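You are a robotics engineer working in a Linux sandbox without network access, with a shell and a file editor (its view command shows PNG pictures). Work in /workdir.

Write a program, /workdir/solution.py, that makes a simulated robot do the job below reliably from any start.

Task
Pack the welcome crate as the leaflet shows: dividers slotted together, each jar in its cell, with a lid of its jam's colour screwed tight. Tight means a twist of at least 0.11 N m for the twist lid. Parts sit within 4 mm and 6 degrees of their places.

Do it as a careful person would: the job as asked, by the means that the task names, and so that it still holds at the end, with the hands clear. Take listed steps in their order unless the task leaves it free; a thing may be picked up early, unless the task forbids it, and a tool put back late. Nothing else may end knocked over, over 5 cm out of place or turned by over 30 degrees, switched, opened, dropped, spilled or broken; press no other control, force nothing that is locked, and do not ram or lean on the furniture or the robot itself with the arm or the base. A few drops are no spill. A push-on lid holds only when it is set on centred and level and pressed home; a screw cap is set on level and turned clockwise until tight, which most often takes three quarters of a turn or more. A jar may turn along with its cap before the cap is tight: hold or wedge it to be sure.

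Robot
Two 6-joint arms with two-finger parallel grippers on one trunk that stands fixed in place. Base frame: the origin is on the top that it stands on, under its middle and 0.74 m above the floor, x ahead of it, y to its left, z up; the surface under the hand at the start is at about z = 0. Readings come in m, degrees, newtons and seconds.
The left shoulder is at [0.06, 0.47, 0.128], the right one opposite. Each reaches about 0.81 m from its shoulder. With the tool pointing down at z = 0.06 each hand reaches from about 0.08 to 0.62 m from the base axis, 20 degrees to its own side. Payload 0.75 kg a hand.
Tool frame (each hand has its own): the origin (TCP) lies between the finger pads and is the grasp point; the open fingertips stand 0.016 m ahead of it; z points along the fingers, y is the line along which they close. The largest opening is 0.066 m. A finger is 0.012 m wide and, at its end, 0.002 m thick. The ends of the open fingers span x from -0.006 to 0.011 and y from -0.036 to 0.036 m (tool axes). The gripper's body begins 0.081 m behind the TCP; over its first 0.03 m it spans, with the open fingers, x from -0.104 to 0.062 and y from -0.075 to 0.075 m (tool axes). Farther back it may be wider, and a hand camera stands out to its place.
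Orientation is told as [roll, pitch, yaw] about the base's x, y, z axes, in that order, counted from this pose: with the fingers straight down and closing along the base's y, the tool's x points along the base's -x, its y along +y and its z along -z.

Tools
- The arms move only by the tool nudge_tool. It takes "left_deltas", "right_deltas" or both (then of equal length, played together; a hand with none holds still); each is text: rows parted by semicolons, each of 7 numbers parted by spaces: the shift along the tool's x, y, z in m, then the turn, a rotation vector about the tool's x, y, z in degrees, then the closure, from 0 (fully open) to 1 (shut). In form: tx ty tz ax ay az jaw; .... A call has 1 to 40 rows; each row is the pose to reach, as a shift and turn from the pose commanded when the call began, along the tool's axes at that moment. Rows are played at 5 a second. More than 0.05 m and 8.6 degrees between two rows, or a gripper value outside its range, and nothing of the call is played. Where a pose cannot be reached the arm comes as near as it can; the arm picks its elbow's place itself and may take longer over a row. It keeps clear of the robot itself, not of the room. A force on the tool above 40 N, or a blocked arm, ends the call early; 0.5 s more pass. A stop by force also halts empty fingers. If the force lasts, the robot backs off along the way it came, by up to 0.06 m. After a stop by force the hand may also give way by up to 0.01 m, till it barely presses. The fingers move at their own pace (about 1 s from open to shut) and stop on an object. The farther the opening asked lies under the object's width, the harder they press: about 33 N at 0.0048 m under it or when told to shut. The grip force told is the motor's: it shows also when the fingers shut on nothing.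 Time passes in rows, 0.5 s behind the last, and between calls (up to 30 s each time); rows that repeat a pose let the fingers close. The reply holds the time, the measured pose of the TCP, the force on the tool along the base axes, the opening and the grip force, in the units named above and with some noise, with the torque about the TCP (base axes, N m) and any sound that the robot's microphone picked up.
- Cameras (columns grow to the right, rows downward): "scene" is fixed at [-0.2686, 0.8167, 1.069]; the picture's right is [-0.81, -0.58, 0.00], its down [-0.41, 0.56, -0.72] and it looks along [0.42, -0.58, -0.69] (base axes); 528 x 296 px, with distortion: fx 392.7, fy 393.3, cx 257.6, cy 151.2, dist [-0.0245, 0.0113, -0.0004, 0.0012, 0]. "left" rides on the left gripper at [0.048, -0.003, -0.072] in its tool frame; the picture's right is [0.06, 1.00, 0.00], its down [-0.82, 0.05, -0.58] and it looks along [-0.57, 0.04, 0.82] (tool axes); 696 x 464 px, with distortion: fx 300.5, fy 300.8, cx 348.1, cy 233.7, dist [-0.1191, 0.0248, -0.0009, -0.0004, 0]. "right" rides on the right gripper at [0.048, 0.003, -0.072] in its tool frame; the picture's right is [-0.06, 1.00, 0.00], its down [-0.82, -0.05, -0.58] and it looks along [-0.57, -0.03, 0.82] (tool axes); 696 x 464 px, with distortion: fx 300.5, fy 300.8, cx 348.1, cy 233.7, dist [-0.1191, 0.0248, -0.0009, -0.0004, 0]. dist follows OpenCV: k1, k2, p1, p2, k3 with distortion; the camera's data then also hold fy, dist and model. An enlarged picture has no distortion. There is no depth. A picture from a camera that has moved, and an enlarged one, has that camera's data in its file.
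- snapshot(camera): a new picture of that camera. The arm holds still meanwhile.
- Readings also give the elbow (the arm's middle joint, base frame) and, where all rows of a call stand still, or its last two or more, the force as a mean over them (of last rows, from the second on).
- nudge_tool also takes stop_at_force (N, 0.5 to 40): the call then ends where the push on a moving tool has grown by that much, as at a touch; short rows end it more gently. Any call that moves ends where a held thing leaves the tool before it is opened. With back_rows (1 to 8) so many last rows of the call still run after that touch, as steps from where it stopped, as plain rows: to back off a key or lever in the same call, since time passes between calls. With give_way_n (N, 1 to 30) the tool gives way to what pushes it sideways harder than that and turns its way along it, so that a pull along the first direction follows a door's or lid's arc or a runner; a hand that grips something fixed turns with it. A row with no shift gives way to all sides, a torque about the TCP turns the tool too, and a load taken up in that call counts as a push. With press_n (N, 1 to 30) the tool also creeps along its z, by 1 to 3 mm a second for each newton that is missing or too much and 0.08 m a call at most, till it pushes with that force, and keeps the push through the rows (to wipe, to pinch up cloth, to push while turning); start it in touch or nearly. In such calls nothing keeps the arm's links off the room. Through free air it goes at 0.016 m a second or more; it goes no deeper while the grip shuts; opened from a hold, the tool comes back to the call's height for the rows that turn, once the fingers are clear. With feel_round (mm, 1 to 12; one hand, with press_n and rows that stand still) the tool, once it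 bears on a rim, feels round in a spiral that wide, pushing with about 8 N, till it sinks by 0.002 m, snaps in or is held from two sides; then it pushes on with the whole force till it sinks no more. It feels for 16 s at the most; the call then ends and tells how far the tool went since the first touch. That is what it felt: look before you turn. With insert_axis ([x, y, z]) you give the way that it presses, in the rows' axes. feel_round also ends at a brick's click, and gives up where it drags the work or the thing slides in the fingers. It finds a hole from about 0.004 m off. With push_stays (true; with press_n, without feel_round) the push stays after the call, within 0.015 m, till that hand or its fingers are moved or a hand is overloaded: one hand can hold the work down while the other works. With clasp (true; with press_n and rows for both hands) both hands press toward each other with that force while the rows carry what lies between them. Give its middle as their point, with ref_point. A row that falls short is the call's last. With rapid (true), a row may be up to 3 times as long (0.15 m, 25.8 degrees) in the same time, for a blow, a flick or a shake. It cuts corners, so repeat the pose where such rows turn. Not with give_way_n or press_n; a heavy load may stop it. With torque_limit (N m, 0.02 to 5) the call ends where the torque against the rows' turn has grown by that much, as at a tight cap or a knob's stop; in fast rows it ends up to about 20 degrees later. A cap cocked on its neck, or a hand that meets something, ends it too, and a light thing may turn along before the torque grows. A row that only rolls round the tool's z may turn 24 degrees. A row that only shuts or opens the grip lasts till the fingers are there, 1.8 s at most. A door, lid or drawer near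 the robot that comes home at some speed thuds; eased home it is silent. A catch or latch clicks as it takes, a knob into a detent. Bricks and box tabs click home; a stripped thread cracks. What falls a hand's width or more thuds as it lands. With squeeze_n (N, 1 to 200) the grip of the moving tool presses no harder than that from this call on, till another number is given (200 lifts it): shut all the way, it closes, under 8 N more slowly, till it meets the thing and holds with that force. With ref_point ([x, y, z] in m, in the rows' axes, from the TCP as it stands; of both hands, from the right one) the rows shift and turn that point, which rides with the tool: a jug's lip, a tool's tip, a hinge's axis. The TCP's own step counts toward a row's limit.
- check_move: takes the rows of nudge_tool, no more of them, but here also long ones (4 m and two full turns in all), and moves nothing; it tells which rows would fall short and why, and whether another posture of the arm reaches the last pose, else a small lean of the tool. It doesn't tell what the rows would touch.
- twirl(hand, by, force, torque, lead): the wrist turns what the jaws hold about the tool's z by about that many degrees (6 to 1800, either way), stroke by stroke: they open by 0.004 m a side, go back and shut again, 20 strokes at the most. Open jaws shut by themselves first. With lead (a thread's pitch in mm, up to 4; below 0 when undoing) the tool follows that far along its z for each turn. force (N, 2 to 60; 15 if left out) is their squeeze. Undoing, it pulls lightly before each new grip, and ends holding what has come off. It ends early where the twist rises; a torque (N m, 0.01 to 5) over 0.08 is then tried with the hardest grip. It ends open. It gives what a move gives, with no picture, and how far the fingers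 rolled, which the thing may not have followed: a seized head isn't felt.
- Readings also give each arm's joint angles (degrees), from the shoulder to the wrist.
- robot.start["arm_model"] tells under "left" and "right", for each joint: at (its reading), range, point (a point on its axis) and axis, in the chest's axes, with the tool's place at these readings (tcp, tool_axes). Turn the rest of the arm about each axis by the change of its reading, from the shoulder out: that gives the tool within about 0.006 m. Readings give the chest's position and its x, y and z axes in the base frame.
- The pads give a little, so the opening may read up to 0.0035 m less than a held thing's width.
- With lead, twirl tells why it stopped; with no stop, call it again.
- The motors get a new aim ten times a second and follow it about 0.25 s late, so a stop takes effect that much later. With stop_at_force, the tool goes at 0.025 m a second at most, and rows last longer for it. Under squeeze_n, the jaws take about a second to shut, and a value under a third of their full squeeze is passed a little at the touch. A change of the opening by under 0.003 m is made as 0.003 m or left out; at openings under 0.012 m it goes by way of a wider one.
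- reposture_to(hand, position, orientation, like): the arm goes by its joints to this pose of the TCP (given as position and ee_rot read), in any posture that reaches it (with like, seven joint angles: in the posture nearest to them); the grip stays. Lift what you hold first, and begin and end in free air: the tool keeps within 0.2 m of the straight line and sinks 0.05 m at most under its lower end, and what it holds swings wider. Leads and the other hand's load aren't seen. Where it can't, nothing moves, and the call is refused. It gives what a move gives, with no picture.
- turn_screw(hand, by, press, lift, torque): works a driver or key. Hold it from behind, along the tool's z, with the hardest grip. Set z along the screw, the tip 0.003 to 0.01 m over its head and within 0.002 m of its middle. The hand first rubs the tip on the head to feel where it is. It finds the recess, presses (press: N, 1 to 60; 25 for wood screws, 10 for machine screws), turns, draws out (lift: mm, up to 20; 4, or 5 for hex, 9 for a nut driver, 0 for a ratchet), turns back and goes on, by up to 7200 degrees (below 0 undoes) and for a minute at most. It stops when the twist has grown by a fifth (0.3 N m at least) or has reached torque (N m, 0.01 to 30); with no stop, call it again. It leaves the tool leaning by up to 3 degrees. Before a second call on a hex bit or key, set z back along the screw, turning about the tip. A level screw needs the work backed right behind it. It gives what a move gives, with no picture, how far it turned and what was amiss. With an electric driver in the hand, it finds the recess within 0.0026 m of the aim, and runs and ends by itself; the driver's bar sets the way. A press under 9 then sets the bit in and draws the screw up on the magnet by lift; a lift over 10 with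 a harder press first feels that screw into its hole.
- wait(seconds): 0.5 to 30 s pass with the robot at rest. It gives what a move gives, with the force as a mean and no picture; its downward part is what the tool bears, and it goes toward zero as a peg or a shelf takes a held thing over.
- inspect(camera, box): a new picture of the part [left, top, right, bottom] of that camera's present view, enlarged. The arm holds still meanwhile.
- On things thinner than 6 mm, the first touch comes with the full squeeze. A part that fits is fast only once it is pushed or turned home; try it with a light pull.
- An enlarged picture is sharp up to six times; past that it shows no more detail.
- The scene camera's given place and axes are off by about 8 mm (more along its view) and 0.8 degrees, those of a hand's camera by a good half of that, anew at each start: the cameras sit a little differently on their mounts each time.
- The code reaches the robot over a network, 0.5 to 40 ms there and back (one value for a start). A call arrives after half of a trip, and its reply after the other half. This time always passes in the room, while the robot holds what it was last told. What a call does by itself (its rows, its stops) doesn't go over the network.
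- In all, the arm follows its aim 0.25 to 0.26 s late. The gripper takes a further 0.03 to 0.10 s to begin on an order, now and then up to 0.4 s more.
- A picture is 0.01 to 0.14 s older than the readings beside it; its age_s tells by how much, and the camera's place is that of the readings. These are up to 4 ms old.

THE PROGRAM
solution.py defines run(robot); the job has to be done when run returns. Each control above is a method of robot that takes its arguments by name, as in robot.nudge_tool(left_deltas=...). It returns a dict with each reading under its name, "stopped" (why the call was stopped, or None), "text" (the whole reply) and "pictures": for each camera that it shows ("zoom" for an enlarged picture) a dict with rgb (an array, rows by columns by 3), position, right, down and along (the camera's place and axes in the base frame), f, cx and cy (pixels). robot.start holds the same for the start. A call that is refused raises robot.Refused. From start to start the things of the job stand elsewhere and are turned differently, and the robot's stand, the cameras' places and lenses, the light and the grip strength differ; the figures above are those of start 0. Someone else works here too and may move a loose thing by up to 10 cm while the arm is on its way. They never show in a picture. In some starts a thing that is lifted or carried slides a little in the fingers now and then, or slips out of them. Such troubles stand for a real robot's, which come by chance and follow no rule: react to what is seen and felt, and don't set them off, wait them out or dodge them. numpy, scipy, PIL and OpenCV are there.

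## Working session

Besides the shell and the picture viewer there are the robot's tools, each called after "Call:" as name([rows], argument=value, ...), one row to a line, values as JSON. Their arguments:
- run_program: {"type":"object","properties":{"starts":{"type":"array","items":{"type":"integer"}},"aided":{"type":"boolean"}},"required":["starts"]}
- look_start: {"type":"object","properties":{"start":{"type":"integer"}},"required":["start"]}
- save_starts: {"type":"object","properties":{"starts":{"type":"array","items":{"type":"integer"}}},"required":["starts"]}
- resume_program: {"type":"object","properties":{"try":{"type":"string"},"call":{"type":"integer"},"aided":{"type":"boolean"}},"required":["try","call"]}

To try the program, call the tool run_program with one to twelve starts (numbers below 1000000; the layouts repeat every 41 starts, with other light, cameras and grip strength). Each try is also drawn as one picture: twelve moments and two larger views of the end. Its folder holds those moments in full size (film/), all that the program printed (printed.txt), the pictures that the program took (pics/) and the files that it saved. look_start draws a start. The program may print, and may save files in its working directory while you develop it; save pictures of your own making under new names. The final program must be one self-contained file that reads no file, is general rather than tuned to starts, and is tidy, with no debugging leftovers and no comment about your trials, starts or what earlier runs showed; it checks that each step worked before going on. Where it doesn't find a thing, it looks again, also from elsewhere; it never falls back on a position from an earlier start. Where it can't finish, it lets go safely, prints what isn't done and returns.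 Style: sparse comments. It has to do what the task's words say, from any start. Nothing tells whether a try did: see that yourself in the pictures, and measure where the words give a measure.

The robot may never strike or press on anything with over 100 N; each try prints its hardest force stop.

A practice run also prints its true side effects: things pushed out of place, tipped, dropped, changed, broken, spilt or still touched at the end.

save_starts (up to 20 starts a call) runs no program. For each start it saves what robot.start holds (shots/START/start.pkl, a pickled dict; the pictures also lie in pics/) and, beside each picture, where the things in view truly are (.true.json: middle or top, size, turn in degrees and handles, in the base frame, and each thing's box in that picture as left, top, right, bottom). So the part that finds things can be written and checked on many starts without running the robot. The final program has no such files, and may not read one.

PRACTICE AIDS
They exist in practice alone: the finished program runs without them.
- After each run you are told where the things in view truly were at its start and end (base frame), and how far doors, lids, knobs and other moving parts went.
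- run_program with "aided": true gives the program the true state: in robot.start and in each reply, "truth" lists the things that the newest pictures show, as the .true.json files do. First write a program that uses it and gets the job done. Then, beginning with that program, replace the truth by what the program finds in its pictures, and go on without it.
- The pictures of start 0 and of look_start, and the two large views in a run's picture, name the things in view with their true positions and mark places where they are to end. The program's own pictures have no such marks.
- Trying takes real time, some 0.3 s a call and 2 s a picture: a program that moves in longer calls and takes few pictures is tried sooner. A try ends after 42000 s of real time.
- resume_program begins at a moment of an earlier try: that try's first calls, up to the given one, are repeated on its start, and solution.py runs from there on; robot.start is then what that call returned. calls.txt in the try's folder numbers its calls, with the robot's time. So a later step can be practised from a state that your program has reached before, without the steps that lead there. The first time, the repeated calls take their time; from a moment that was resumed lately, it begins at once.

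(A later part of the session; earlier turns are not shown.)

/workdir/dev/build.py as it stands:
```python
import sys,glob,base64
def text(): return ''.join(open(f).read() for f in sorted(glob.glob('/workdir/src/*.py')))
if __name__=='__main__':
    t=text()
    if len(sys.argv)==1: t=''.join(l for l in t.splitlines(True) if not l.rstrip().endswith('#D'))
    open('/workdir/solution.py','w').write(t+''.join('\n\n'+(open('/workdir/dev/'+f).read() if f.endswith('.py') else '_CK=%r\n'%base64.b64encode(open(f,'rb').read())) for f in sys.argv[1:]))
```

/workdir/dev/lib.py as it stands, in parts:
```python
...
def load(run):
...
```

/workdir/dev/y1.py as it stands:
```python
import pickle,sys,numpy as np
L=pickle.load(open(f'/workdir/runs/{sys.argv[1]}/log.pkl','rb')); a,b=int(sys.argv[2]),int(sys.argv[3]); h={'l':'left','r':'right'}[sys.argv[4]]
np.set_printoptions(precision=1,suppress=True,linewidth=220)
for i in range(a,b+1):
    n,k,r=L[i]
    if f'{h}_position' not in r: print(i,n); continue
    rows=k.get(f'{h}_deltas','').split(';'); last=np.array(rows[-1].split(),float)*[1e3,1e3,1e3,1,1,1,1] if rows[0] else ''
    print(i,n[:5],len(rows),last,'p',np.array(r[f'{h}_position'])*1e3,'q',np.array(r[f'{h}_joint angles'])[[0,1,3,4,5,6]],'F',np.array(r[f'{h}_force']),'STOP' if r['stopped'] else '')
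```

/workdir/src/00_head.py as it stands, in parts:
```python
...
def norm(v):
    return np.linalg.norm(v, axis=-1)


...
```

```bash
cd /workdir && for d in runs/0[234]*; do [ -f $d/notes.txt ] && { r=$(grep "done TRUE" $d/notes.txt | grep -oE "der\([-0-9,]+ y-?([4-9]|[1-9][0-9])\)" | grep -oE "y-?[0-9]+" | tr '\n' ' '); [ -n "$r" ] && echo $d $r; }; done; cat src/65_plan.py | sed -n 1,235p
```

```text
runs/032_start9 y6 y6 y5 y5 y5
runs/039_start519 y-4 y-6 y-4 y-5
runs/039_start552 y-4
runs/039_start558 y4 y4 y4 y4


# ---------------------------------------------------------------- choosing grasps and places

CELLS = {jam: [(column * PITCH, side * PITCH / 2) for side in (1, -1)] for column, jam in zip((-1, 0, 1), JAMS)}
DIVIDER_PLACES = ((LONG, flat(0, 0, 0, FLOOR)), (SHORT, flat(-PITCH / 2, 0, np.pi / 2, FLOOR)),
                  (SHORT, flat(PITCH / 2, 0, np.pi / 2, FLOOR)))
PINCH = 12 * MM
YAWS = np.arange(0, 360, 15) * DEG
PLACING_YAWS = {"divider": (0, np.pi), "tipped jar": YAWS[9:16]}
RELAY_COST, DRAG_COST = 9, 14


class Grasp:
    """A way to take a thing: the arm, and its hand's pose in the thing's frame."""

    def __init__(self, arm, point, yaw, lean, opening, pad=2 * MM, cant=0):
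        R = rx(cant * DEG) @ hand_down(yaw, lean * DEG)
        self.arm, self.point, self.lean, self.opening = arm, point, lean, opening
        self.local = self.planned = pose(point - R @ [pad, 0, PINCH], R)
        self.cost, self.shape, self.cell, self.knocks = abs(lean) / 5, None, None, 0


def in_slot(slot):
    return flat(0, slot * RACK_PITCH, 0, RACK_FLOOR)


def bulk(shape):
    """Points that cover a thing, in its own frame."""
    if shape.period:
        return np.r_[corners(shape.low, shape.high), box_edges(shape.low, shape.high, 0.012)[0]]
    return np.r_[ring(JAR_RADIUS, 0, 16)[0], ring(JAR_RADIUS, shape.high[2], 16)[0]]


def wrist_over(point, height):
    return np.asarray(point) * [1, 1, 0] + EZ * (height + HAND)


def strain(slack):
    """The cost of working with so little of the arm's reach to spare."""
    return 1000 * (slack < 4 * MM) + 3 * np.clip(1 - slack / 0.04, 0, 1)


class Planner(Worker):
    """Chooses among the ways to take, carry and set down things."""

    def __init__(self, robot):
        super().__init__(robot)
        self.hold, self.tried = None, []

    def rate(self, arm, T, points, ignore, rise):
        """The cost of having the hand at T and rising from there; inf if it cannot."""
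        margin = min(arm.margin(T), arm.margin(raised(T, rise)))
        if margin < DEG or apply(T, points)[:, 2].min() < -0.5 * MM:
            return np.inf
        gap = self.gap([T, raised(T, 0.03), backed(T, 0.04)], points, ignore)
        if gap < 1.5 * MM:
            return np.inf
        repeats = sum(apart(T, P) < 0.02 and norm(difference(T, P)[3:]) < 40 * DEG for P in self.tried)
        return (max(12 - gap / MM, 0) + max(2 - margin / (10 * DEG), 0) + abs(arm.joints_for(T)[5]) / 2
                + 4 * repeats)

    def allowed(self, arm, poses):
        """Near the robot's own body, ask it whether the hand may go through these poses."""
        points = np.concatenate([apply(T, hand_points(OPEN)) for T in poses])
        if self.room.from_robot(points).min() > 0.05:
            return True
        self.make_way_for(arm)
        return arm.may_follow(self.route(arm, poses[0]) + poses)

    def rated(self, grasps, T, thing, rise):
        for grasp in grasps:
            grasp.cost += self.rate(grasp.arm, T @ grasp.local, hand_points(grasp.opening), [thing], rise)
        return sorted((g for g in grasps if np.isfinite(g.cost)), key=lambda g: g.cost)

    def divider_grasps(self, slot):
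        """The hand is canted out of the divider's plane only as far as it takes to reach it."""
        rack = self.only("rack")
        for cants in ((0,), (2.5, -2.5), (5, -5)):
            grasps = []
            for arm, yaw, lean, cant in product(self.free_arms(), (0, np.pi), (0, 10, -10, 20, -20), cants):
                offset = 0.048 if self.stock.holds[slot] == LONG else 0.029 if lean else 0.022
                for along in [offset, -offset] + [0] * (self.stock.holds[slot] == LONG):
                    point = np.array([along, 0, 0.019 + abs(lean) * 0.12 * MM])
                    grasps.append(Grasp(arm, point, yaw, lean, 0.026, cant=cant))
                    grasps[-1].cost += abs(along) * 80
            grasps = self.rated(grasps, rack.pose @ in_slot(slot), rack, 0.045)
            if grasps:
                break
        return grasps

    def round_grasps(self, thing):
        height, pad, leans = (0.0615, 2 * MM, 30) if thing.kind == "jar" else (0.0095, 0.5 * MM, 50)
        grasps = [Grasp(arm, EZ * height, yaw, lean, 0.062, pad)
                  for arm, yaw, lean in product(self.free_arms(), YAWS, range(-leans, leans + 1, 10))]
        return self.rated(grasps, thing.pose, thing, 0.025)

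    def tipped_grasp(self, thing):
        """A grasp that leans so far toward a lying jar's mouth that it can be stood up; else a plain one."""
        grasps = [Grasp(arm, EZ * JAR_RADIUS, yaw, side * lean, OPEN)
                  for arm, (yaw, side), lean in product(self.free_arms(), ((0, -1), (np.pi, 1)), (0, 35, 40, 45, 50))]
        for grasp in grasps:
            grasp.cost += 30 * (not grasp.lean) + 4 * (grasp.lean > 0)
        for grasp in self.rated(grasps, thing.pose, thing, 0.03):
            T, upright = thing.pose @ grasp.local, copy(grasp)
            upright.local = inverse(TippedJar.upright) @ grasp.local
            if ((not grasp.lean or self.spare_place(upright, Jar(thing.colour), self.arms, [thing])[0] is not None)
                    and self.allowed(grasp.arm, [backed(T, 0.06), T])):
                return grasp
        raise Trouble("no hand can get at the tipped jar")

    def packed_grasp(self, seat, way):
        """A grasp of the lid at seat in the crate, closing about along the way that it has to go."""
        grasps = []
        for arm, yaw, lean in product(self.free_arms(), YAWS, (0, 10, -10)):
            grasps.append(Grasp(arm, EZ * 0.0095, yaw, lean, 0.055, 0.5 * MM))
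            grasps[-1].cost += 4 * (unit(way) @ rz(yaw)[:2, 0]) ** 2
        for grasp in self.rated(grasps, self.crate.pose @ seat, self.crate, 0.025)[:10]:
            T = self.crate.pose @ seat @ grasp.local
            if self.allowed(grasp.arm, [backed(T, 0.035), T]):
                return grasp
        raise Trouble("no hand can get at the jar")

    def placements(self, grasp, shape, T, ignore, rise):
        """The poses for a held thing at T that its symmetry allows, best first."""
        opening = RELEASE["divider" if shape.kind == "divider" else "jar"]
        points = np.r_[hand_points(opening), apply(inverse(grasp.local), bulk(shape))]
        poses = [T @ flat(0, 0, yaw) for yaw in PLACING_YAWS.get(shape.kind, YAWS)]
        costs = [self.rate(grasp.arm, raised(P @ grasp.local, 3 * MM), points, ignore, rise) for P in poses]
        return [poses[k] for k in np.argsort(costs) if np.isfinite(costs[k])]

    def placement(self, grasp, shape, T, ignore, rise):
        for P in self.placements(grasp, shape, T, ignore, rise)[:6]:
            if self.allowed(grasp.arm, [raised(P @ grasp.local, rise), P @ grasp.local]):
                return P
        raise Trouble(f"the {grasp.arm.name} arm cannot get the {shape.kind} to its place")

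    def free_rolls(self, arm, point):
        """The widest range of the wrist's roll that is clear with the hand upright at point."""
        rolls = np.arange(-156, 157, 12) * DEG
        points = hand_points(0.054)
        free = [np.isfinite(self.rate(arm, T, points, self.world.of("crate"), 0.018))
                and self.room.from_robot(apply(T, points)).min() > 0.012
                for T in (rolled_to(arm, point, roll) for roll in rolls)]
        edges = np.flatnonzero(np.diff(np.r_[0, free, 0])).reshape(-1, 2)
        first, last = max(edges, key=lambda edge: edge[1] - edge[0], default=(0, 1))
        return rolls[first], rolls[last - 1]

    def goes_straight(self, grasp, shape, cell):
        """Whether a jar or lid taken this way can be brought to its cell without a new grip."""
        T = self.crate.pose @ flat(*cell, 0, FLOOR)
        if shape.kind == "jar":
            return abs(grasp.lean) <= 30 and bool(self.placements(grasp, shape, T, [self.crate], 0.05))
        return not grasp.lean and np.diff(self.free_rolls(grasp.arm, T[:3, 3] + EZ * 0.083))[0] > 60 * DEG

    def spare_place(self, grasp, shape, takers, ignore=(), crate_way=()):
        """A roomy spot of bare table for a held thing, from which one of the takers can have it."""
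        spots = GRID[::2, ::2][cv2.blur(self.room.bare, (15, 15))[::2, ::2] > 0.7]
        spots = spots[spots[:, 0] > 0.08]
        room = np.min([self.room.gaps(spots + EZ * 0.01, ignore)]
                      + [from_block(spots, T, CRATE_HALF + 0.01, 1) for T in crate_way], 0)
        body = np.minimum(self.room.from_robot(spots + EZ * 0.1), self.room.from_leaflet(spots + EZ * 0.1))
        spare = np.max([arm.slack(wrist_over(spots, shape.high[2] + 0.04)) for arm in takers], 0)
        own = grasp.arm.slack(wrist_over(spots, shape.high[2] + 0.04)) + abs(grasp.lean) * 3 * MM
        cost = (strain(spare) + strain(own) + np.maximum(0.075 - room, 0) * 200 + np.maximum(0.12 - body, 0) * 100
                + norm(spots - self.crate.place) * 5 + 1000 * (room < 0.042))
        for k in np.argsort(cost)[:40:4]:
            if cost[k] < 1000 and self.placements(grasp, shape, flat(*spots[k, :2]), ignore, 0.025):
                return flat(*spots[k, :2]), cost[k]
        return None, np.inf

    def takers(self, cell):
        wrist = wrist_over(apply(self.crate.pose, (*cell, 0)), 0.105)
        best = max(arm.slack(wrist) for arm in self.arms)
        return [arm for arm in self.arms if arm.slack(wrist) >= min(best, 0.015)]

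    def plan_round(self, thing, cell):
        """The best grasp of a jar or lid, and whether it has to be handed on over the table."""
        detours, options = {}, []
        for grasp in self.round_grasps(thing):
            key = grasp.arm, grasp.lean
            if key not in detours:
                detours[key] = 0 if cell is None or self.goes_straight(grasp, thing.shape, cell) else (
                    RELAY_COST + self.spare_place(grasp, thing.shape, self.takers(cell), [thing])[1])
            options.append((grasp.cost + detours[key], grasp, detours[key] > 0))
        for cost, grasp, relay in sorted(options, key=lambda option: option[0])[:30]:
            T = thing.pose @ grasp.local
            if np.isfinite(cost) and self.allowed(grasp.arm, [backed(T, 0.06), T]):
                return grasp, relay
        raise Trouble(f"no hand can get at the {thing.colour} {thing.kind}")

    def pairing_costs(self, crates, kind, jam):
        """For each way to share out these things to their cells, its cost at each pose of the crate."""
        cells = [cell for cell in CELLS[jam] if cell not in getattr(self.contents, kind + "s")]
        things = (self.world.of(kind, jam) + [None] * 2)[:max(len(cells), len(self.world.of(kind, jam)))]
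        lean = 0.05 * (kind == "jar")

        def cost(thing, cell):
            wrists = wrist_over(crates[:, :3] @ (*cell, 0, 1), 0.11 + lean / 2)
            return np.min([strain(arm.slack(wrists) + lean) + RELAY_COST * (
                thing is not None and arm.slack(wrist_over(thing.place, 0.05 + lean)) + lean < 0)
                for arm in self.arms], 0)

        return {pairs: sum((cost(*pair) for pair in pairs), np.zeros(len(crates)))
                for pairs in (tuple(zip(order, cells)) for order in permutations(things))}

    def staging_costs(self, crates):
        """What the rest of the job would cost with the crate at each of these poses."""
        total = 4 * np.clip(np.sin(np.arctan2(crates[:, 1, 0], crates[:, 0, 0])) * 4, 0, 1)
        for kind, jam in product(("jar", "lid"), JAMS):
            total = total + np.min(list(self.pairing_costs(crates, kind, jam).values()), 0)
        for cell in (cell for cells in CELLS.values() for cell in cells if cell not in self.contents.lids):
            from_pole = norm((crates[:, :2] @ (*cell, 0, 1)))
            total = total + 1000 * (from_pole < 0.14) + np.clip(0.19 - from_pole, 0, 1) * 400
        choices = [[self.hold]] if self.hold and self.hold.shape.kind == "divider" else []
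        choices += [self.divider_grasps(slot) for slot in sorted(self.stock.holds, reverse=True)]
        for grasps, (_, place) in zip(choices, DIVIDER_PLACES[len(self.contents.dividers):]):
            wrists = [(g, backed(raised(place @ flat(0, 0, yaw) @ g.local, 0.075), HAND)[:, 3])
                      for g in grasps for yaw in (0, np.pi)]
            if wrists:
                total = total + np.min([g.cost + strain(g.arm.slack(crates[:, :3] @ w)) for g, w in wrists], 0)
        return total

    def wall_grasps(self):
        walls = [((x, np.sign(y) * (CRATE_HALF[1] - WALL / 2)), 0, (x, y)) for x, y in sum(CELLS.values(), [])]
        walls += [((np.sign(x) * (CRATE_HALF[0] - WALL / 2), y), np.pi / 2, (x, y)) for _, _, (x, y) in walls if x]
        grasps = [Grasp(arm, np.r_[point, 0.028], yaw + flip, lean, 0.03)
                  for arm, (point, yaw, cell), flip, lean in product(self.free_arms(), walls, (0, np.pi), (0, 15, -15))
                  if cell not in self.contents.jars]
        for grasp in grasps:
            grasp.cost += norm(grasp.local[:2, 3]) * 40
        return self.rated(grasps, self.crate.pose, self.crate, 0.03)

    def plan_drag(self):
        """A grasp, a better place to slide the crate to and the things in its way; None to leave it."""
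```

```bash
cd /workdir && cat > dev/y3.py <<'EOF'
import glob,re,sys,pickle,numpy as np
np.set_printoptions(precision=1,suppress=True,linewidth=220)
R=[]
for d in sorted(sum((glob.glob(f'/workdir/runs/{a}*') for a in sys.argv[1:]),[])):
    L=pickle.load(open(d+'/log.pkl','rb')); cur=None
    for l in open(d+'/notes.txt'):
        if '] lid on' in l:
            i=int(l[1:l.index(']')]); 
            while L[i][0]!='nudge_tool': i-=1
            h='left' if 'left_deltas' in L[i][1] else 'right'
            cur=dict(d=d[-12:],i=i,el=L[i][2][h+'_joint angles'][3],tops=0,cuts=0,steps=0,err=np.linalg.norm(np.array(l.split('[')[2].split(']')[0].split(),float)[:2]),drift=0); R.append(cur)
        if cur:
            if '] top ' in l: cur['tops']+=1
            if 'CUT' in l: cur['cuts']+=1
            if '  tighten' in l:
                cur['steps']+=1; cur['drift']=max(cur['drift'],np.linalg.norm(np.array(l.split('[')[2].split(']')[0].split(),float)[:2]))
            if 'checking the last' in l: cur=None
for lo,hi in ((0,32),(32,36),(36,40),(40,45),(45,50),(50,55),(55,60),(60,70),(70,80),(80,180)):
    S=[r for r in R if lo<=r['el']<hi]
    if S: print(lo,hi,len(S),{k:round(float(np.mean([r[k] for r in S])),2) for k in('tops','cuts','steps','err','drift')},'max drift',round(max(r['drift'] for r in S),1))
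print([(r['d'],r['i'],r['el'],r['tops'],r['cuts']) for r in R if r['tops']>2])
EOF
python dev/y3.py 026 032 034 039 044 046
cat > solution.py <<'EOF'
def run(robot):
    s=robot.start
    print({k:s[k] for k in s if k.startswith('right_')}, s['stopped'])
    r=robot.snapshot(camera='right')
    print([(t['name'],t['centre'],t['yaw'],t['tilt']) for t in r['truth'] if 'lid' in t['name'] or 'damson' in t['name'] or 'div' in t['name']])
EOF
```

```text
32 36 1 {'tops': 1.0, 'cuts': 0.0, 'steps': 5.0, 'err': 0.49, 'drift': 1.5} max drift 1.5
36 40 1 {'tops': 2.0, 'cuts': 1.0, 'steps': 8.0, 'err': 0.72, 'drift': 3.3} max drift 3.3
40 45 21 {'tops': 3.48, 'cuts': 0.38, 'steps': 60.52, 'err': 0.9, 'drift': 3.06} max drift 15.4
45 50 13 {'tops': 1.15, 'cuts': 0.15, 'steps': 5.69, 'err': 0.93, 'drift': 1.37} max drift 2.6
50 55 18 {'tops': 1.39, 'cuts': 0.39, 'steps': 7.33, 'err': 0.87, 'drift': 1.93} max drift 7.2
55 60 19 {'tops': 1.21, 'cuts': 0.16, 'steps': 6.47, 'err': 0.69, 'drift': 1.32} max drift 2.8
60 70 65 {'tops': 1.06, 'cuts': 0.06, 'steps': 6.58, 'err': 0.9, 'drift': 1.4} max drift 6.3
70 80 75 {'tops': 1.05, 'cuts': 0.04, 'steps': 5.32, 'err': 0.73, 'drift': 1.09} max drift 2.7
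80 180 125 {'tops': 1.02, 'cuts': 0.0, 'steps': 5.58, 'err': 0.75, 'drift': 1.05} max drift 4.5
[('/026_start38', 902, 57.1, 3, 2), ('/032_start27', 735, 40.6, 3, 0), ('s/032_start9', 631, 61.9, 3, 2), ('/034_start53', 532, 50.7, 3, 2), ('039_start519', 714, 40.9, 41, 0), ('039_start558', 577, 41.8, 5, 4)]
```

Call:
resume_program(try="045_start136", call=698, aided=true)

```text
start 136: the program ran to its end; ended at 985 s after 1 calls; force stops 16, the hardest at 40 N; side effects: none; picture: runs/047_start136/film.png
truly, at the start (base frame, m): welcome crate middle [0.34, -0.175, 0.023], turned 90.0 degrees; long divider middle [0.488, -0.362, 0.027], turned -61.0 degrees; short divider middle [0.453, -0.381, 0.027], turned -61.0 degrees; short divider middle [0.418, -0.401, 0.027], turned -61.0 degrees; small damson jam jar middle [0.429, 0.273, 0.033], turned -156.0 degrees; small damson jam jar middle [0.261, 0.018, 0.033], turned 112.0 degrees; small gooseberry jam jar middle [0.209, 0.308, 0.033], turned -2.0 degrees; small gooseberry jam jar middle [0.152, 0.051, 0.033], turned 16.0 degrees; small marmalade jar middle [0.369, 0.439, 0.033], turned 89.0 degrees; small marmalade jar middle [0.323, 0.127, 0.033], turned -82.0 degrees; twist lid middle [0.066, -0.115, 0.006], turned 81.0 degrees; twist lid middle [0.238, -0.408, 0.006], turned -19.0 degrees; twist lid middle [0.589, -0.288, 0.006], turned 43.0 degrees; twist lid middle [0.077, -0.242, 0.006], turned -29.0 degrees; twist lid middle [0.197, -0.106, 0.006], turned -128.0 degrees; twist lid middle [0.485, 0.037, 0.006], turned 59.0 degrees
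truly, at the end (base frame, m): welcome crate middle [0.322, -0.04, 0.023], turned 90.0 degrees; long divider middle [0.322, -0.039, 0.025], turned 90.0 degrees; short divider middle [0.321, -0.008, 0.025], turned -1.0 degrees; short divider middle [0.322, -0.07, 0.025], turned 7.0 degrees; small damson jam jar middle [0.352, 0.023, 0.039], turned 62.0 degrees; small damson jam jar middle [0.292, 0.021, 0.039], turned 129.0 degrees; small gooseberry jam jar middle [0.291, -0.04, 0.039], turned -16.0 degrees; small gooseberry jam jar middle [0.353, -0.037, 0.039], turned 2.0 degrees; small marmalade jar middle [0.353, -0.098, 0.039], turned -136.0 degrees; small marmalade jar middle [0.292, -0.104, 0.039], turned 54.0 degrees; twist lid middle [0.352, 0.023, 0.071], turned -58.0 degrees; twist lid middle [0.238, -0.408, 0.006], turned -19.0 degrees; twist lid middle [0.589, -0.288, 0.006], turned 43.0 degrees; twist lid middle [0.077, -0.242, 0.006], turned -29.0 degrees; twist lid middle [0.197, -0.106, 0.006], turned -128.0 degrees; twist lid middle [0.485, 0.037, 0.006], turned 59.0 degrees
{'right_position': [0.3548, 0.0154, 0.0994], 'right_ee_rot': [-1.6, -2.5, -143.5], 'right_force': [20.8, 32.0, 4.1], 'right_ft_torque': [-0.27, 0.28, 0.04], 'right_grip_width': 0.0373, 'right_grip_force': 0.2, 'right_joint angles': [57.9, 53.4, 0.0, 28.9, 2.4, 99.3, -158.2], 'right_elbow': [0.2069, -0.2361, 0.259]} None
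[('long divider', [0.322, -0.039, 0.025], 90.0, 0), ('short divider', [0.321, -0.008, 0.025], -1.0, 0), ('short divider', [0.322, -0.07, 0.025], 7.0, 0), ('small damson jam jar', [0.352, 0.023, 0.039], 62.0, 0), ('small damson jam jar', [0.292, 0.021, 0.039], 129.0, 0), ('twist lid', [0.352, 0.023, 0.071], -58.0, 0), ('twist lid', [0.238, -0.408, 0.006], -19.0, 0), ('twist lid', [0.589, -0.288, 0.006], 43.0, 0), ('twist lid', [0.077, -0.242, 0.006], -29.0, 0), ('twist lid', [0.197, -0.106, 0.006], -128.0, 0), ('twist lid', [0.485, 0.037, 0.006], 59.0, 0)]
```

```bash
cd /workdir && python dev/build.py; cat > dev/y4.py <<'EOF'
import glob,re,sys,pickle,numpy as np
np.set_printoptions(precision=1,suppress=True,linewidth=220)
R=[];C=[];J=[]
for d in sorted(sum((glob.glob(f'/workdir/runs/{a}*') for a in sys.argv[1:]),[])):
    L=pickle.load(open(d+'/log.pkl','rb'))
    def el(i):
        while L[i][0]!='nudge_tool': i-=1
        h='left' if 'left_deltas' in L[i][1] else 'right'
        return L[i][2][h+'_joint angles'][3]
    for i,(n,k,r) in enumerate(L):
        if n=='nudge_tool' and 'refused' not in r: C.append((el(i),bool(r['stopped'])))
    step='';n=0
    for l in open(d+'/notes.txt'):
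        if '=====' in l: step=l; n=0
        if '] grab' in l: n=0
        if '  lower' in l:
            e=np.array(l.split('[')[2].split(']')[0].split(),float); R.append((el(int(l[1:l.index(']')])),np.linalg.norm(e[:2]),abs(e[2]))); n+=1
        if '] seat' in l: J.append((el(int(l[1:l.index(']')])),n,'jar' in step))
R=np.array(R);C=np.array(C);J=np.array(J)
for lo,hi in ((0,26),(26,29),(29,32),(32,36),(36,40),(40,45),(45,50),(50,55),(55,60),(60,70),(70,80),(80,180)):
    S=R[(R[:,0]>=lo)&(R[:,0]<hi)];T=C[(C[:,0]>=lo)&(C[:,0]<hi)];U=J[(J[:,0]>=lo)&(J[:,0]<hi)&(J[:,2]>0)];V=J[(J[:,0]>=lo)&(J[:,0]<hi)&(J[:,2]==0)]
    print(lo,hi,'calls',len(T),'stops',int(T[:,1].sum()),'| lower',len(S),*(np.percentile(S[:,k],[50,90,99]) for k in (1,2) if len(S)),'| jars',len(U),'retry',int((U[:,1]>7).sum()),'| div',len(V),'odd',int(((V[:,1]>9)|(V[:,1]<8)).sum()))
EOF
python dev/y4.py 026 032 034 039 044 046; sed -n 235,275p src/65_plan.py
```

```text
0 26 calls 27 stops 2 | lower 7 [1.  1.5 1.8] [0.8 2.2 3. ] | jars 0 retry 0 | div 0 odd 0
26 29 calls 141 stops 0 | lower 7 [1.  1.2 1.3] [1.8 5.7 5.9] | jars 0 retry 0 | div 0 odd 0
29 32 calls 314 stops 0 | lower 18 [0.5 1.1 1.2] [1.  2.1 2.4] | jars 0 retry 0 | div 0 odd 0
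32 36 calls 658 stops 4 | lower 73 [0.7 1.6 2.1] [1.4 4.5 9.7] | jars 0 retry 0 | div 0 odd 0
36 40 calls 2038 stops 6 | lower 156 [0.7 1.4 2.4] [1.3 4.  7.1] | jars 0 retry 0 | div 0 odd 0
40 45 calls 1432 stops 11 | lower 298 [0.7 1.4 2.3] [1.5 4.2 6.6] | jars 30 retry 1 | div 1 odd 0
45 50 calls 2010 stops 7 | lower 422 [0.7 1.5 2.5] [1.6 3.8 6.6] | jars 41 retry 1 | div 3 odd 1
50 55 calls 1628 stops 0 | lower 466 [0.7 1.4 2.8] [1.3 3.1 5.1] | jars 57 retry 2 | div 14 odd 1
55 60 calls 1967 stops 4 | lower 565 [0.7 1.5 2.4] [1.3 3.  5.5] | jars 37 retry 1 | div 16 odd 2
60 70 calls 4848 stops 7 | lower 1042 [0.7 1.5 2.7] [1.2 2.5 4. ] | jars 50 retry 0 | div 47 odd 1
70 80 calls 4556 stops 3 | lower 1161 [0.7 1.5 2.6] [1.  2.1 5.4] | jars 48 retry 0 | div 41 odd 2
80 180 calls 14171 stops 16 | lower 3523 [0.7 1.5 2.3] [0.9 2.2 3.7] | jars 79 retry 0 | div 54 odd 6
        """A grasp, a better place to slide the crate to and the things in its way; None to leave it."""
        crate, loose = self.crate, self.world.of("jar") + self.world.of("lid")
        shifts = np.array(list(product(*[np.arange(-0.2, 0.201, 0.01)] * 2, np.arange(-90, 91, 15) * DEG)))
        crates = np.array([flat(*crate.place[:2] + shift[:2], yaw_of(crate.pose) + shift[2]) for shift in shifts])
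        blocking = np.zeros((len(loose), len(shifts)), bool)
        for (k, thing), share in product(enumerate(loose), np.linspace(1 / 8, 1, 8)):
            x, y = (thing.place[:2] - crate.place[:2] - share * shifts[:, :2]).T
            yaw = yaw_of(crate.pose) + share * shifts[:, 2]
            local = np.c_[x * np.cos(yaw) + y * np.sin(yaw), y * np.cos(yaw) - x * np.sin(yaw)]
            blocking[k] |= outside(np.abs(local) - CRATE_HALF) < JAR_RADIUS + 0.006 + 0.012 * share
        costs = self.staging_costs(np.r_[crates, [crate.pose]])
        costs = (costs[:-1] - costs[-1] + DRAG_COST + 40 * norm(shifts[:, :2]) + 3 * np.abs(shifts[:, 2])
                 + DRAG_COST * blocking.sum(0))
        outline = bulk(crate.shape)
        needed = min(0.02, self.gap([crate.pose], outline, [crate] + loose) - 3 * MM)
        grasps = self.wall_grasps()
        for k in np.argsort(costs)[:np.sum(costs < 0)]:
            if self.gap([crates[k]], outline, [crate] + loose) < needed:
                continue
            way = line(crate.pose, crates[k], 0.008)
            if self.gap(way, outline, [crate] + loose) < needed / 2:
                continue
            blockers = [thing for thing, blocks in zip(loose, blocking[:, k]) if blocks]
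            for grasp in grasps:
                hands = [T @ grasp.local for T in way]
                if (all(grasp.arm.margin(T) > 2 * DEG for T in [raised(hands[-1], 0.03)] + hands)
                        and self.gap(hands, hand_points(grasp.opening), [crate] + blockers) > 0.01
                        and self.allowed(grasp.arm, [crate.pose @ grasp.local] + hands)):
                    return grasp, crates[k], blockers
        return None


def rolled_to(arm, point, roll):
    """The upright hand at point, with about this roll of the wrist."""
    return pose(point, hand_down(arm.heading(point) - roll))
```

```bash
cd /workdir && python dev/y1.py 046_start136 350 385 l; sed -n 130,160p runs/046_start136/notes.txt | cut -c1-140 | grep -v CUT
```

```text
350 snapshot
351 nudge 8 [ 33.7  46.3 -55.6   0.4   1.3   0.7   1. ] p [ 327.6 -106.6  210.9] q [ 59.7  43.5  32.3  18.   75.9 152.8] F [-10.2  16.5 -12.3] 
352 wait 1  p [ 327.6 -106.6  211. ] q [ 59.7  43.5  32.3  18.   75.9 152.8] F [ -9.4  17.  -12.3] 
353 snapshot
354 nudge 7 [-36.6 -47.4  54.6  -0.2  -1.3  -0.8   1. ] p [ 370.  -103.   160.1] q [ 55.9  48.1  33.6  20.   71.5 147.4] F [ 3.8 -6.7  5. ] 
355 nudge 2 [-10.5   0.4  24.5  -0.2   0.   -0.1   1. ] p [ 369.  -107.8  131.5] q [ 56.2  48.6  38.3  20.6  66.7 146.2] F [ 6.8 -9.4  4.5] 
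356 nudge 2 [ 11.6  -1.3 -19.3   1.    1.5   0.4   1. ] p [ 369.5 -108.3  147.1] q [ 56.2  48.3  35.9  20.3  68.4 146.6] F [-13.3  17.5  -7.5] 
357 nudge 2 [-14.4  -0.6  20.4  -1.   -1.7  -0.7   1. ] p [ 370.1 -107.8  130.3] q [ 56.1  49.1  37.5  20.7  67.3 146.2] F [-8.4 11.3 -1.6] 
358 nudge 2 [ 18.9   4.5 -31.3   1.4   2.5   1.    1. ] p [ 371.  -108.   144.5] q [ 56.1  49.   35.1  20.3  68.9 146.7] F [-7.8 11.4 -9.5] 
359 nudge 2 [ 3.   0.9 -1.2  0.2  0.8  0.2  1. ] p [ 372.  -108.2  139.2] q [ 56.1  49.   36.1  20.1  68.  146.8] F [-17.9  26.4  -8.8] STOP
360 nudge 1 [ 1.2  5.  -2.4 -0.1  1.1  0.5  1. ] p [ 369.3 -106.   116.2] q [ 56.2  48.9  40.1  20.6  65.6 145.6] F [-16.5  25.3  -8.2] STOP
361 nudge 1 [ 0.8 -0.2 -1.6 -0.6 -1.3 -0.3  1. ] p [ 368.5 -106.3  121.6] q [ 56.2  50.   36.9  20.3  68.4 146.5] F [-19.7  27.8  -8.5] 
362 nudge 1 [ 19.7   0.  -29.7   1.5   4.1   1.    1. ] p [ 369.9 -108.2  127.5] q [ 56.2  49.6  36.8  20.5  67.7 146.5] F [-16.1  23.2  -8.3] STOP
363 nudge 2 [ 10.9  -0.4 -20.4   0.8   1.9   0.7   1. ] p [ 372.6 -106.9  127.7] q [ 55.9  49.7  36.7  20.5  67.8 146.3] F [ 1.5 -5.8 -7. ] 
364 nudge 2 [ 4.4  3.4 -4.   0.1  0.6  0.2  1. ] p [ 373.1 -108.1  130.5] q [ 55.9  49.3  37.1  20.8  67.  146.1] F [-4.   3.2 -0.8] STOP
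365 nudge 1 [ 6.   4.4 -9.5  0.4  1.   0.7  1. ] p [ 369.7 -106.5  117.9] q [ 56.1  49.1  39.6  20.9  65.8 145.4] F [ 4.2 -6.8  2.8] STOP
366 nudge 1 [-0.  -0.3 -0.2 -0.6 -1.3 -0.3  1. ] p [ 369.4 -105.4  120.7] q [ 56.1  49.9  37.2  20.4  68.2 146.2] F [-19.   28.5  -8.2] 
367 nudge 1 [ 17.7   7.9 -26.2   1.3   3.3   0.7   1. ] p [ 367.  -104.6  125.3] q [ 56.2  47.8  40.7  20.7  65.8 146.2] F [ 22.  -30.8   2.1] 
368 nudge 2 [-17.6  -3.1  26.5  -0.9  -2.6  -0.7   1. ] p [ 367.8 -106.3  123.2] q [ 56.2  49.1  38.6  20.6  67.1 146.2] F [-18.1  28.3  -8.4] 
369 nudge 2 [ 16.5   4.5 -26.9   1.    2.5   0.6   1. ] p [ 366.7 -108.5  123.4] q [ 56.5  49.2  38.2  20.3  66.9 147. ] F [ 4.7 -5.7 -8.2] 
370 nudge 2 [ 3.  -2.2 -8.3  0.2  0.9  0.1  1. ] p [ 366.9 -108.6  133.6] q [ 56.4  48.3  38.4  20.7  66.7 146.7] F [ 19.  -29.5   1.8] 
371 nudge 2 [-3.5 -0.3  2.4  0.3 -0.8  0.6  1. ] p [ 366.8 -108.5  133.7] q [ 56.4  48.2  38.5  20.8  66.6 146.6] F [-3.9  5.3 -1.9] STOP
372 nudge 1 [ 3.1 -0.  -7.4  0.8  1.1  0.8  1. ] p [ 367.1 -105.5  117.1] q [ 56.3  48.   41.9  20.8  64.5 145.6] F [ 22.4 -32.7   2.4] 
373 nudge 1 [-9.4  0.6 15.7 -0.5 -0.7 -0.4  1. ] p [ 367.5 -105.9  110.6] q [ 56.3  48.   43.2  21.   63.  145.1] F [ 16.5 -23.6   1.8] 
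374 nudge 1 [-17.9  -1.7  25.4  -0.7  -1.6  -0.7   1. ] p [ 367.3 -106.6   99.7] q [ 56.3  48.2  45.   21.6  61.  144.3] F [-7.3 10.7 -0.8] 
375 nudge 1 [-7.8 -1.7 11.   0.2 -0.3 -0.1  1. ] p [ 368.1 -106.8   87.7] q [ 56.3  48.8  46.   21.5  59.7 143.9] F [ 4.8 -5.5  4.6] 
376 nudge 1 [ 14.8   0.6 -20.5   1.1   2.7   0.7   1. ] p [ 368.2 -108.    86.1] q [ 56.4  48.5  47.   22.   58.3 143.5] F [ 19.9 -28.    0.9] 
377 nudge 3 [-31.7  -1.9  38.4  -1.8  -4.   -1.4   1. ] p [ 368.5 -108.7   85.5] q [ 56.4  48.8  46.6  22.1  58.5 143.5] F [-12.4  19.5  12.6] 
378 wait 1  p [ 368.6 -108.8   85.5] q [ 56.3  48.8  46.6  22.1  58.5 143.5] F [-12.3  19.6  13.4] 
379 snapshot
380 nudge 5 [ 15.3   1.4 -18.7   1.    2.    0.5   0.2] p [ 368.7 -107.4   71. ] q [ 56.3  50.1  46.5  21.8  58.5 143.6] F [ 5.8 -5.7 -0.1] 
381 wait 1  p [ 368.7 -107.4   71. ] q [ 56.3  50.1  46.5  21.8  58.5 143.6] F [ 5.1 -6.6  0. ] 
382 nudge 3 [ 14.9   2.1 -25.6  -0.8  -1.7  -0.1   0.2] p [ 367.2 -106.6  113.4] q [ 56.3  49.7  39.   20.4  66.7 146.3] F [-18.8  27.4  -6.1] 
383 nudge 4 [ 28.7  10.7 -67.9   0.5   1.5   1.    0. ] p [ 362.8 -100.   157.4] q [ 56.3  49.5  30.7  19.4  75.6 149.4] F [-1.6  1.8 -8.3] 
384 repos 1  p [350.5 -76.4 160.3] q [ 56.1  39.   49.6  20.4  67.5 146.4] F [ 18.1 -26.6   5. ] 
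385 nudge 35 [ -39.3   65.   -53.6   44.5    1.1 -172.9    0. ] p [284.7 -17.6 208.7] q [ 63.9  41.2  30.8   3.6 105.5 -22.7] F [  6.9 -12.8   9. ] 
[326] done TRUE der(0,0,25 y0) der(31,1,25 y0) der(-31,1,25 y0) jar(61,32,39)
[326] ===== damson jar t 521.7
[332] measure jar 1.00 1.00 [-0.47  0.36 -0.46] -5.187898157788497e-20 doubt [0.25 0.25 3.98]
[336] measure jar 1.00 1.00 [-0.09  0.02 -1.52] -1.2174322975745002e-19 doubt [0.23 0.24 3.98]
[337]   lower [-1.06 -1.18 -0.77] Fz -0.7
[338]   lower [ 0.11 -0.53 -1.43] Fz -0.9
[339]   lower [-0.7  -0.2  -1.11] Fz -1.8
[345] grab jar left -30 [-0.37  0.78 -0.54] width 41.4
[350] measure crate 1.00 0.29 [ 1.16  0.02 -0.04] 0.26423981041273176 doubt [0.17 8.   0.15]
[353] measure crate 1.00 0.56 [0.09 0.09 0.16] 0.06312132643534234 doubt [0.12 0.21 0.11]
[372]   lower [-0.32  2.27 -8.75] Fz 2.4
[373]   lower [-0.14  1.84 -7.24] Fz 1.8
[374]   lower [-0.67  1.12 -8.16] Fz -0.8
[375]   lower [-0.04  0.97 -9.07] Fz 4.6
[376]   lower [-0.16 -0.34 -1.74] Fz 0.9
[379] measure crate 0.98 0.26 [ 0.37 -1.13  0.5 ] -0.2738905478712744 doubt [0.08 0.16 0.15]
[379] seat [ 2.57 -1.3  -0.17] F [-12.3, 19.6, 13.4]
[382] ===== checking the last part t 591.5
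[388] measure crate 1.00 0.89 [-0.02  1.37 -0.18] 0.08878503897321734 doubt [0.13 0.21 0.08]
[388] done TRUE der(-1,1,25 y0) der(31,1,25 y0) der(-32,0,25 y0) jar(60,-29,39) jar(60,33,39)
[388] ===== gooseberry jar t 603.6
[392] measure jar 1.00 1.00 [-0.19  0.   -0.01] 1.4138328602477336e-18 doubt [0.26 0.26 3.98]
[396] measure jar 1.00 1.00 [-0.38 -0.24 -0.33] -4.232267954634888e-19 doubt [0.26 0.26 3.98]
[397]   lower [ 0.08 -2.55  1.4 ] Fz 8.4
[398]   lower [ 1.1  -1.26  2.17] Fz 8.3
```

```bash
cd /workdir && cat dev/n5.py dev/n6.py; grep -n -A16 "^class DividerTop" src/30_shapes.py; grep -n -A22 "^class Shape" src/30_shapes.py; sed -n '/^class Sighting/,/^def /p' src/40_finding.py; cat dev/base.py
```

```text
from lib import *
# final overview pictures with calibrations -> finals.pkl
out=[]
for d in sorted(glob.glob('/workdir/runs/03[234]_*')):
    if 'packed' not in open(d+'/printed.txt').read(): continue
    log=load(d); L=FakeLink(log[0][2])
    cks=sorted(glob.glob(d+'/ck*.ck'),key=lambda f:int(f.split('/ck')[1][:-3]))
    i,c,p,last,tr=list(shots(log))[-1]
    out.append((d,cks[-1],log[0][2],c,pic(p),last,tr))
pickle.dump(out,open('finals.pkl','wb'))
mont([o[4]['rgb'][:330] for o in out[:12]],3,'/workdir/view/m.png'); print(len(out))
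from lib import *
note=lambda *a:None
_c=View.contrast
def contrast(s,name,px):
    if name=='vivid':
        rgb=s.at(s.smooth,px); return rgb.max(-1)-rgb.min(-1)
    if name in SP: return s.at(s.smooth,px)@np.array(SP[name])
    return _c(s,name,px)
SP={'xdamson':(.5,-1,.5),'xgooseberry':(-.5,1,-.5),'xmarmalade':(1,0,-1)}
View.contrast=contrast
class Top(Lid):
    def outline(s,eye):
        p,a=ring(24.3*MM,11.2*MM,64); return p,a,np.cross(a,EZ)
class Far(Lid):
    def outline(s,eye):
        r=Lid.outline(s,eye); k=r[0][:,2]>5*MM; return [x[k] for x in r]
E={}
for d,ck,st,c,p,last,tr in pickle.load(open('finals.pkl','rb')):
    L=FakeLink(st); w=restore(ck,L); L.last=last; arm=w.arms[c=='right']; arm.empty(); v=View(p,arm)
    C=w.measure(v,w.crate); t=[t for t in tr if 'crate' in t['name']][0]; Ct=flat(*t['centre'][:2],t['yaw']*DEG)
    if Ct[:2,0]@C[:2,0]<0: Ct=Ct@flat(0,0,np.pi)
    lids=np.array([apply(inverse(Ct),t['centre'])[:2] for t in tr if 'lid' in t['name']])
    for K in (Lid,Top,Far):
      for edge in ('','x','vivid'):
        rows=[]
        for jam in JAMS:
          for cell in CELLS[jam]:
            sh=K(jam); sh.edge='vivid' if edge=='vivid' else edge+jam
            s=Sighting(v,sh,C@flat(*cell,0,.0632),np.array([3*MM,3*MM,.3*MM,.3*DEG,.3*DEG,1]),5*MM)
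            k=norm(lids-cell).argmin()
            if norm(lids[k]-cell)>.01: continue
            rows.append([*cell,*(apply(inverse(C),s.pose[:3,3])[:2]-lids[k])*1e3,s.agrees,s.seen,s.doubt[:2].max()*1e3])
        R=np.array(rows); R=R[R[:,5]>.5]
        A=np.concatenate([np.c_[np.ones(len(R)),0*R[:,0],-R[:,1]],np.c_[0*R[:,0],np.ones(len(R)),R[:,0]]]); b=np.r_[R[:,2],R[:,3]]
        x=np.linalg.lstsq(A,b,rcond=None)[0]
        up=np.sign((v.camera[:2,1]@C[:2,:2])[1])
        E.setdefault((K.__name__,edge),[]).append((np.sqrt(np.mean(b**2)),np.sqrt(np.mean((b-A@x)**2)),x[0]*up,x[1]*up,R[:,4].min(),np.abs(b).max(),len(R)))
for k,v in E.items():
    v=np.array(v); print(k,'mean',v.mean(0),'sd shift',v[:,2:4].std(0),'minagree %.2f'%v[:,4].min(),'max %.1f'%v[:,5].max())
199:class DividerTop(Divider):
200-    """A divider in the crate, of which only the top face stands out."""
201-    edge = "ruddy"
202-
203-    def outline(self, eye):
204-        points, along = segment(self.high * [-0.85, 0, 1], self.high * [0.85, 0, 1], 2 * MM)
205-        return joined((points + side * 2.8 * MM, along, np.tile(side, (len(points), 1))) for side in (EY, -EY))
206-
207-
208-class Rack(Shape):
209-    """The stand with the dividers that are still in it; the long one is at +y."""
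210-    kind, ground, level, size, grain, period = "rack", "not brown", 40 * MM, 150 * MM, 2 * MM, 2 * np.pi
211-    inward, outward, least, colour, edge = (2, 4), (4, 7), 0.5, "brown", "brown"
212-    low, high = np.array([[-60, -45, 0], [60, 45, 46]]) * MM
213-
214-    def __init__(self, holds):
215-        self.holds = holds
65:class Shape:
66-    """How a kind of thing looks.
67-
68-    Its outline has `look` (or `filling`) inward and `ground` outward of it (mm); `edge` names the
69-    contrast across it. It is searched for on the plane z = `level`, in steps of `grain`, and has to
70-    score `least`; the share `agreement` of its outline has to lie on edges of the picture. It looks
71-    the same again after a turn by `period`, or any turn if that is 0.
72-    """
73-    filling, agreement = None, 0.65
74-
75-    @property
76-    def look(self):
77-        return f"{self.colour} lid" if self.kind == "lid" else self.colour
78-
79-    def sharp_outline(self, eye):
80-        return self.outline(eye)
81-
82-    def confirmed(self, view, T):
83-        return True
84-
85-
86-class Lid(Shape):
87-    kind, ground, level, size, grain, period = "lid", "table", 8 * MM, 45 * MM, 1 * MM, 0
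class Sighting:
    """A shape fitted to the edges of one picture, starting from a guess with some spread."""

    def __init__(self, view, shape, guess, spread, reach, start=None, clear=None):
        self.shape, self.arm, self.q = shape, view.arm, view.q
        self.pose = guess if start is None else start
        self.seen, self.agrees, self.doubt = 0.0, 0.0, spread
        scale = view.focal[0] / norm(guess[:3, 3] - view.eye)
        reach = max(reach * scale, 3)
        mask = view.open if clear is None else view.open & clear
        for reach in [*np.geomspace(reach, 2.5, int(np.log2(reach)) + 1), 2.5]:
            if not self.find_edges(view, reach, mask):
                self.agrees = 0.0
                return
            for _ in range(3):
                J, miss = self.misses(view)
                weight = 1 / (1 + (miss / max(0.6, reach / 4)) ** 2) / PIXEL_NOISE ** 2
                pull = difference(self.pose, guess) / spread ** 2
                normal = J.T @ (J * weight[:, None]) + np.diag(spread ** -2.0)
                self.pose = nudged(self.pose, -np.linalg.solve(normal, J.T @ (weight * miss) + pull))
        J, miss = self.misses(view)
        self.agrees = np.sum(np.abs(miss) < max(1.0, 0.5 * MM * scale)) / self.tried
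        self.doubt = np.sqrt(np.diag(np.linalg.inv(normal)))
        self.relative = inverse(view.camera) @ self.pose
        R = np.linalg.qr(np.c_[J, np.ones(len(J)), miss] * np.sqrt(weight)[:, None], "r")[:7]
        noise = np.linalg.cholesky(np.eye(7) + R[:, :7] * SIGHTING_FLOOR ** 2 @ R[:, :7].T)
        R = np.linalg.solve(noise, R)
        self.gain, self.rest = R[:, :6], R[:, 7]

    def find_edges(self, view, reach, mask):
        points, along, out = self.shape.sharp_outline(apply(inverse(self.pose), view.eye))
        if len(points) < 10:
            return False
        at, ahead, outside = (view.pixels(apply(self.pose, points + d * 1e-4)) for d in (0, along, out))
        tangent = unit(ahead - at)
        normal = tangent[:, ::-1] * [-1, 1]
        normal *= np.sign((normal * (outside - at)).sum(1))[:, None]
        steps = np.arange(-reach - 1, reach + 1.01, 0.5)
        lines = at[:, None] + normal[:, None] * steps[:, None]
        visible = view.at(mask, lines) > 0
        profile = sum(view.contrast(self.shape.edge, lines + tangent[:, None] * d) for d in (-1.2, 0, 1.2)) / 3
        fall = (profile[:, :-4] - profile[:, 4:]) * (visible[:, :-4] & visible[:, 4:])
        steps = steps[2:-2]
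        best = np.clip((fall * (1 - 0.4 * (steps / reach) ** 2)).argmax(1), 1, len(steps) - 2)
        rows = np.arange(len(at))
        a, b, c = (fall[rows, best + k] for k in (-1, 0, 1))
        offset = steps[best] + 0.25 * np.clip((c - a) / np.maximum(2 * b - a - c, 1e-6), -2, 2)
        shown = visible[rows, best] & visible[rows, best + 4] & visible[:, len(steps) // 2 + 2]
        self.tried, self.seen = shown.sum(), shown.mean()
        if self.tried < 10:
            return False
        good = shown & (b > max(4, 0.25 * np.median(b[shown])))
        self.points, self.normal = points[good], normal[good]
        self.edges = (at + normal * offset[:, None])[good]
        return good.sum() >= 10

    def misses(self, view):
        """How far the outline lies outside the edges found, and how that follows the pose."""
        points = apply(self.pose, self.points)
        at = view.pixels(points + np.r_[[np.zeros(3)], np.eye(3) * 1e-5][:, None])
        miss = ((at - self.edges) * self.normal).sum(-1)
        slope = (miss[1:] - miss[0]).T / 1e-5
        return np.c_[slope, np.cross(points - self.pose[:3, 3], slope)], miss[0]

    def covers(self, view, point):
        eye, point = apply(inverse(self.pose), [view.eye, point])
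        return np.isfinite(through_box(eye, point, self.shape.low, self.shape.high))


def match(view, shape, centre, radius, yaws):
import numpy as np, cv2, pickle, time
from scipy.spatial.transform import Rotation as Rot
R0=np.diag([-1.,1,-1])
def rot_of(rpy): return Rot.from_euler('xyz',rpy,degrees=True).as_matrix()@R0
def rpy_of(R): return Rot.from_matrix(R@R0).as_euler('xyz',degrees=True)
def rv(R): return Rot.from_matrix(R).as_rotvec()
def ex(v): return Rot.from_rotvec(v).as_matrix()
class Bot:
    def __init__(s,robot):
        s.r=robot; s.last=robot.start; s.log=[('start',{}, {k:v for k,v in robot.start.items() if k!='pictures'})]
        s.cmd={h:s.read(h) for h in('left','right')}; s.jaw={'left':0,'right':0}; s.pics=[]
    def read(s,h): return np.array(s.last[h+'_position']),rot_of(s.last[h+'_ee_rot'])
    def call(s,name,**k):
        r=getattr(s.r,name)(**k)
        if 'left_position' in r: s.last=r
        s.log.append((name,k,{a:b for a,b in r.items() if a!='pictures'}))
        return r
    def rows(s,h,p,R,jaw=None,step=0.03,astep=7,hold=0):
        p0,Rc=s.cmd[h]; jaw=s.jaw[h] if jaw is None else jaw
        d=Rc.T@(np.array(p)-p0); w=np.degrees(rv(Rc.T@R))
        n=int(max(1,np.ceil(np.linalg.norm(d)/step),np.ceil(np.linalg.norm(w)/astep)))
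        return ';'.join(' '.join('%.5f'%x for x in [*(d*t),*(w*t),jaw]) for t in list(np.arange(1,n+1)/n)+[1]*hold)
    def go(s,h,p,R=None,jaw=None,step=0.03,astep=7,hold=0,**k):
        R=s.cmd[h][1] if R is None else R
        r=s.call('nudge_tool',**{h+'_deltas':s.rows(h,p,R,jaw,step,astep,hold)},**k)
        s.cmd[h]=(np.array(p,float),R)
        if jaw is not None: s.jaw[h]=jaw
        return r
    def post(s,h,p,rpy):
        r=s.call('reposture_to',hand=h,position=list(map(float,p)),orientation=list(map(float,rpy)))
        s.cmd[h]=(np.array(p,float),rot_of(rpy)); return r
    def show(s,h,tag=''):
        p,R=s.read(h); pc,Rc=s.cmd[h]; L=s.last
        print(tag,h,'t',L['clock'],'cmd',np.round(pc*1000,1),'err',np.round((p-pc)*1000,1),'rot',np.round(np.degrees(rv(R@Rc.T)),1),'F',L[h+'_force'],'T',L[h+'_ft_torque'],'w',L[h+'_grip_width'],L['stopped'])
    def snap(s,cam,box=None,tag=''):
        r=s.call('snapshot',camera=cam) if box is None else s.call('inspect',camera=cam,box=box)
        p=dict(list(r['pictures'].values())[0]); p['cam']=cam; p['read']={k:v for k,v in s.last.items() if k!='pictures'}; p['truth']=r.get('truth'); p['tag']=tag; p['box']=box
        s.pics.append(p); return p
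    def save(s): pickle.dump((s.log,s.pics),open('log.pkl','wb'))
```

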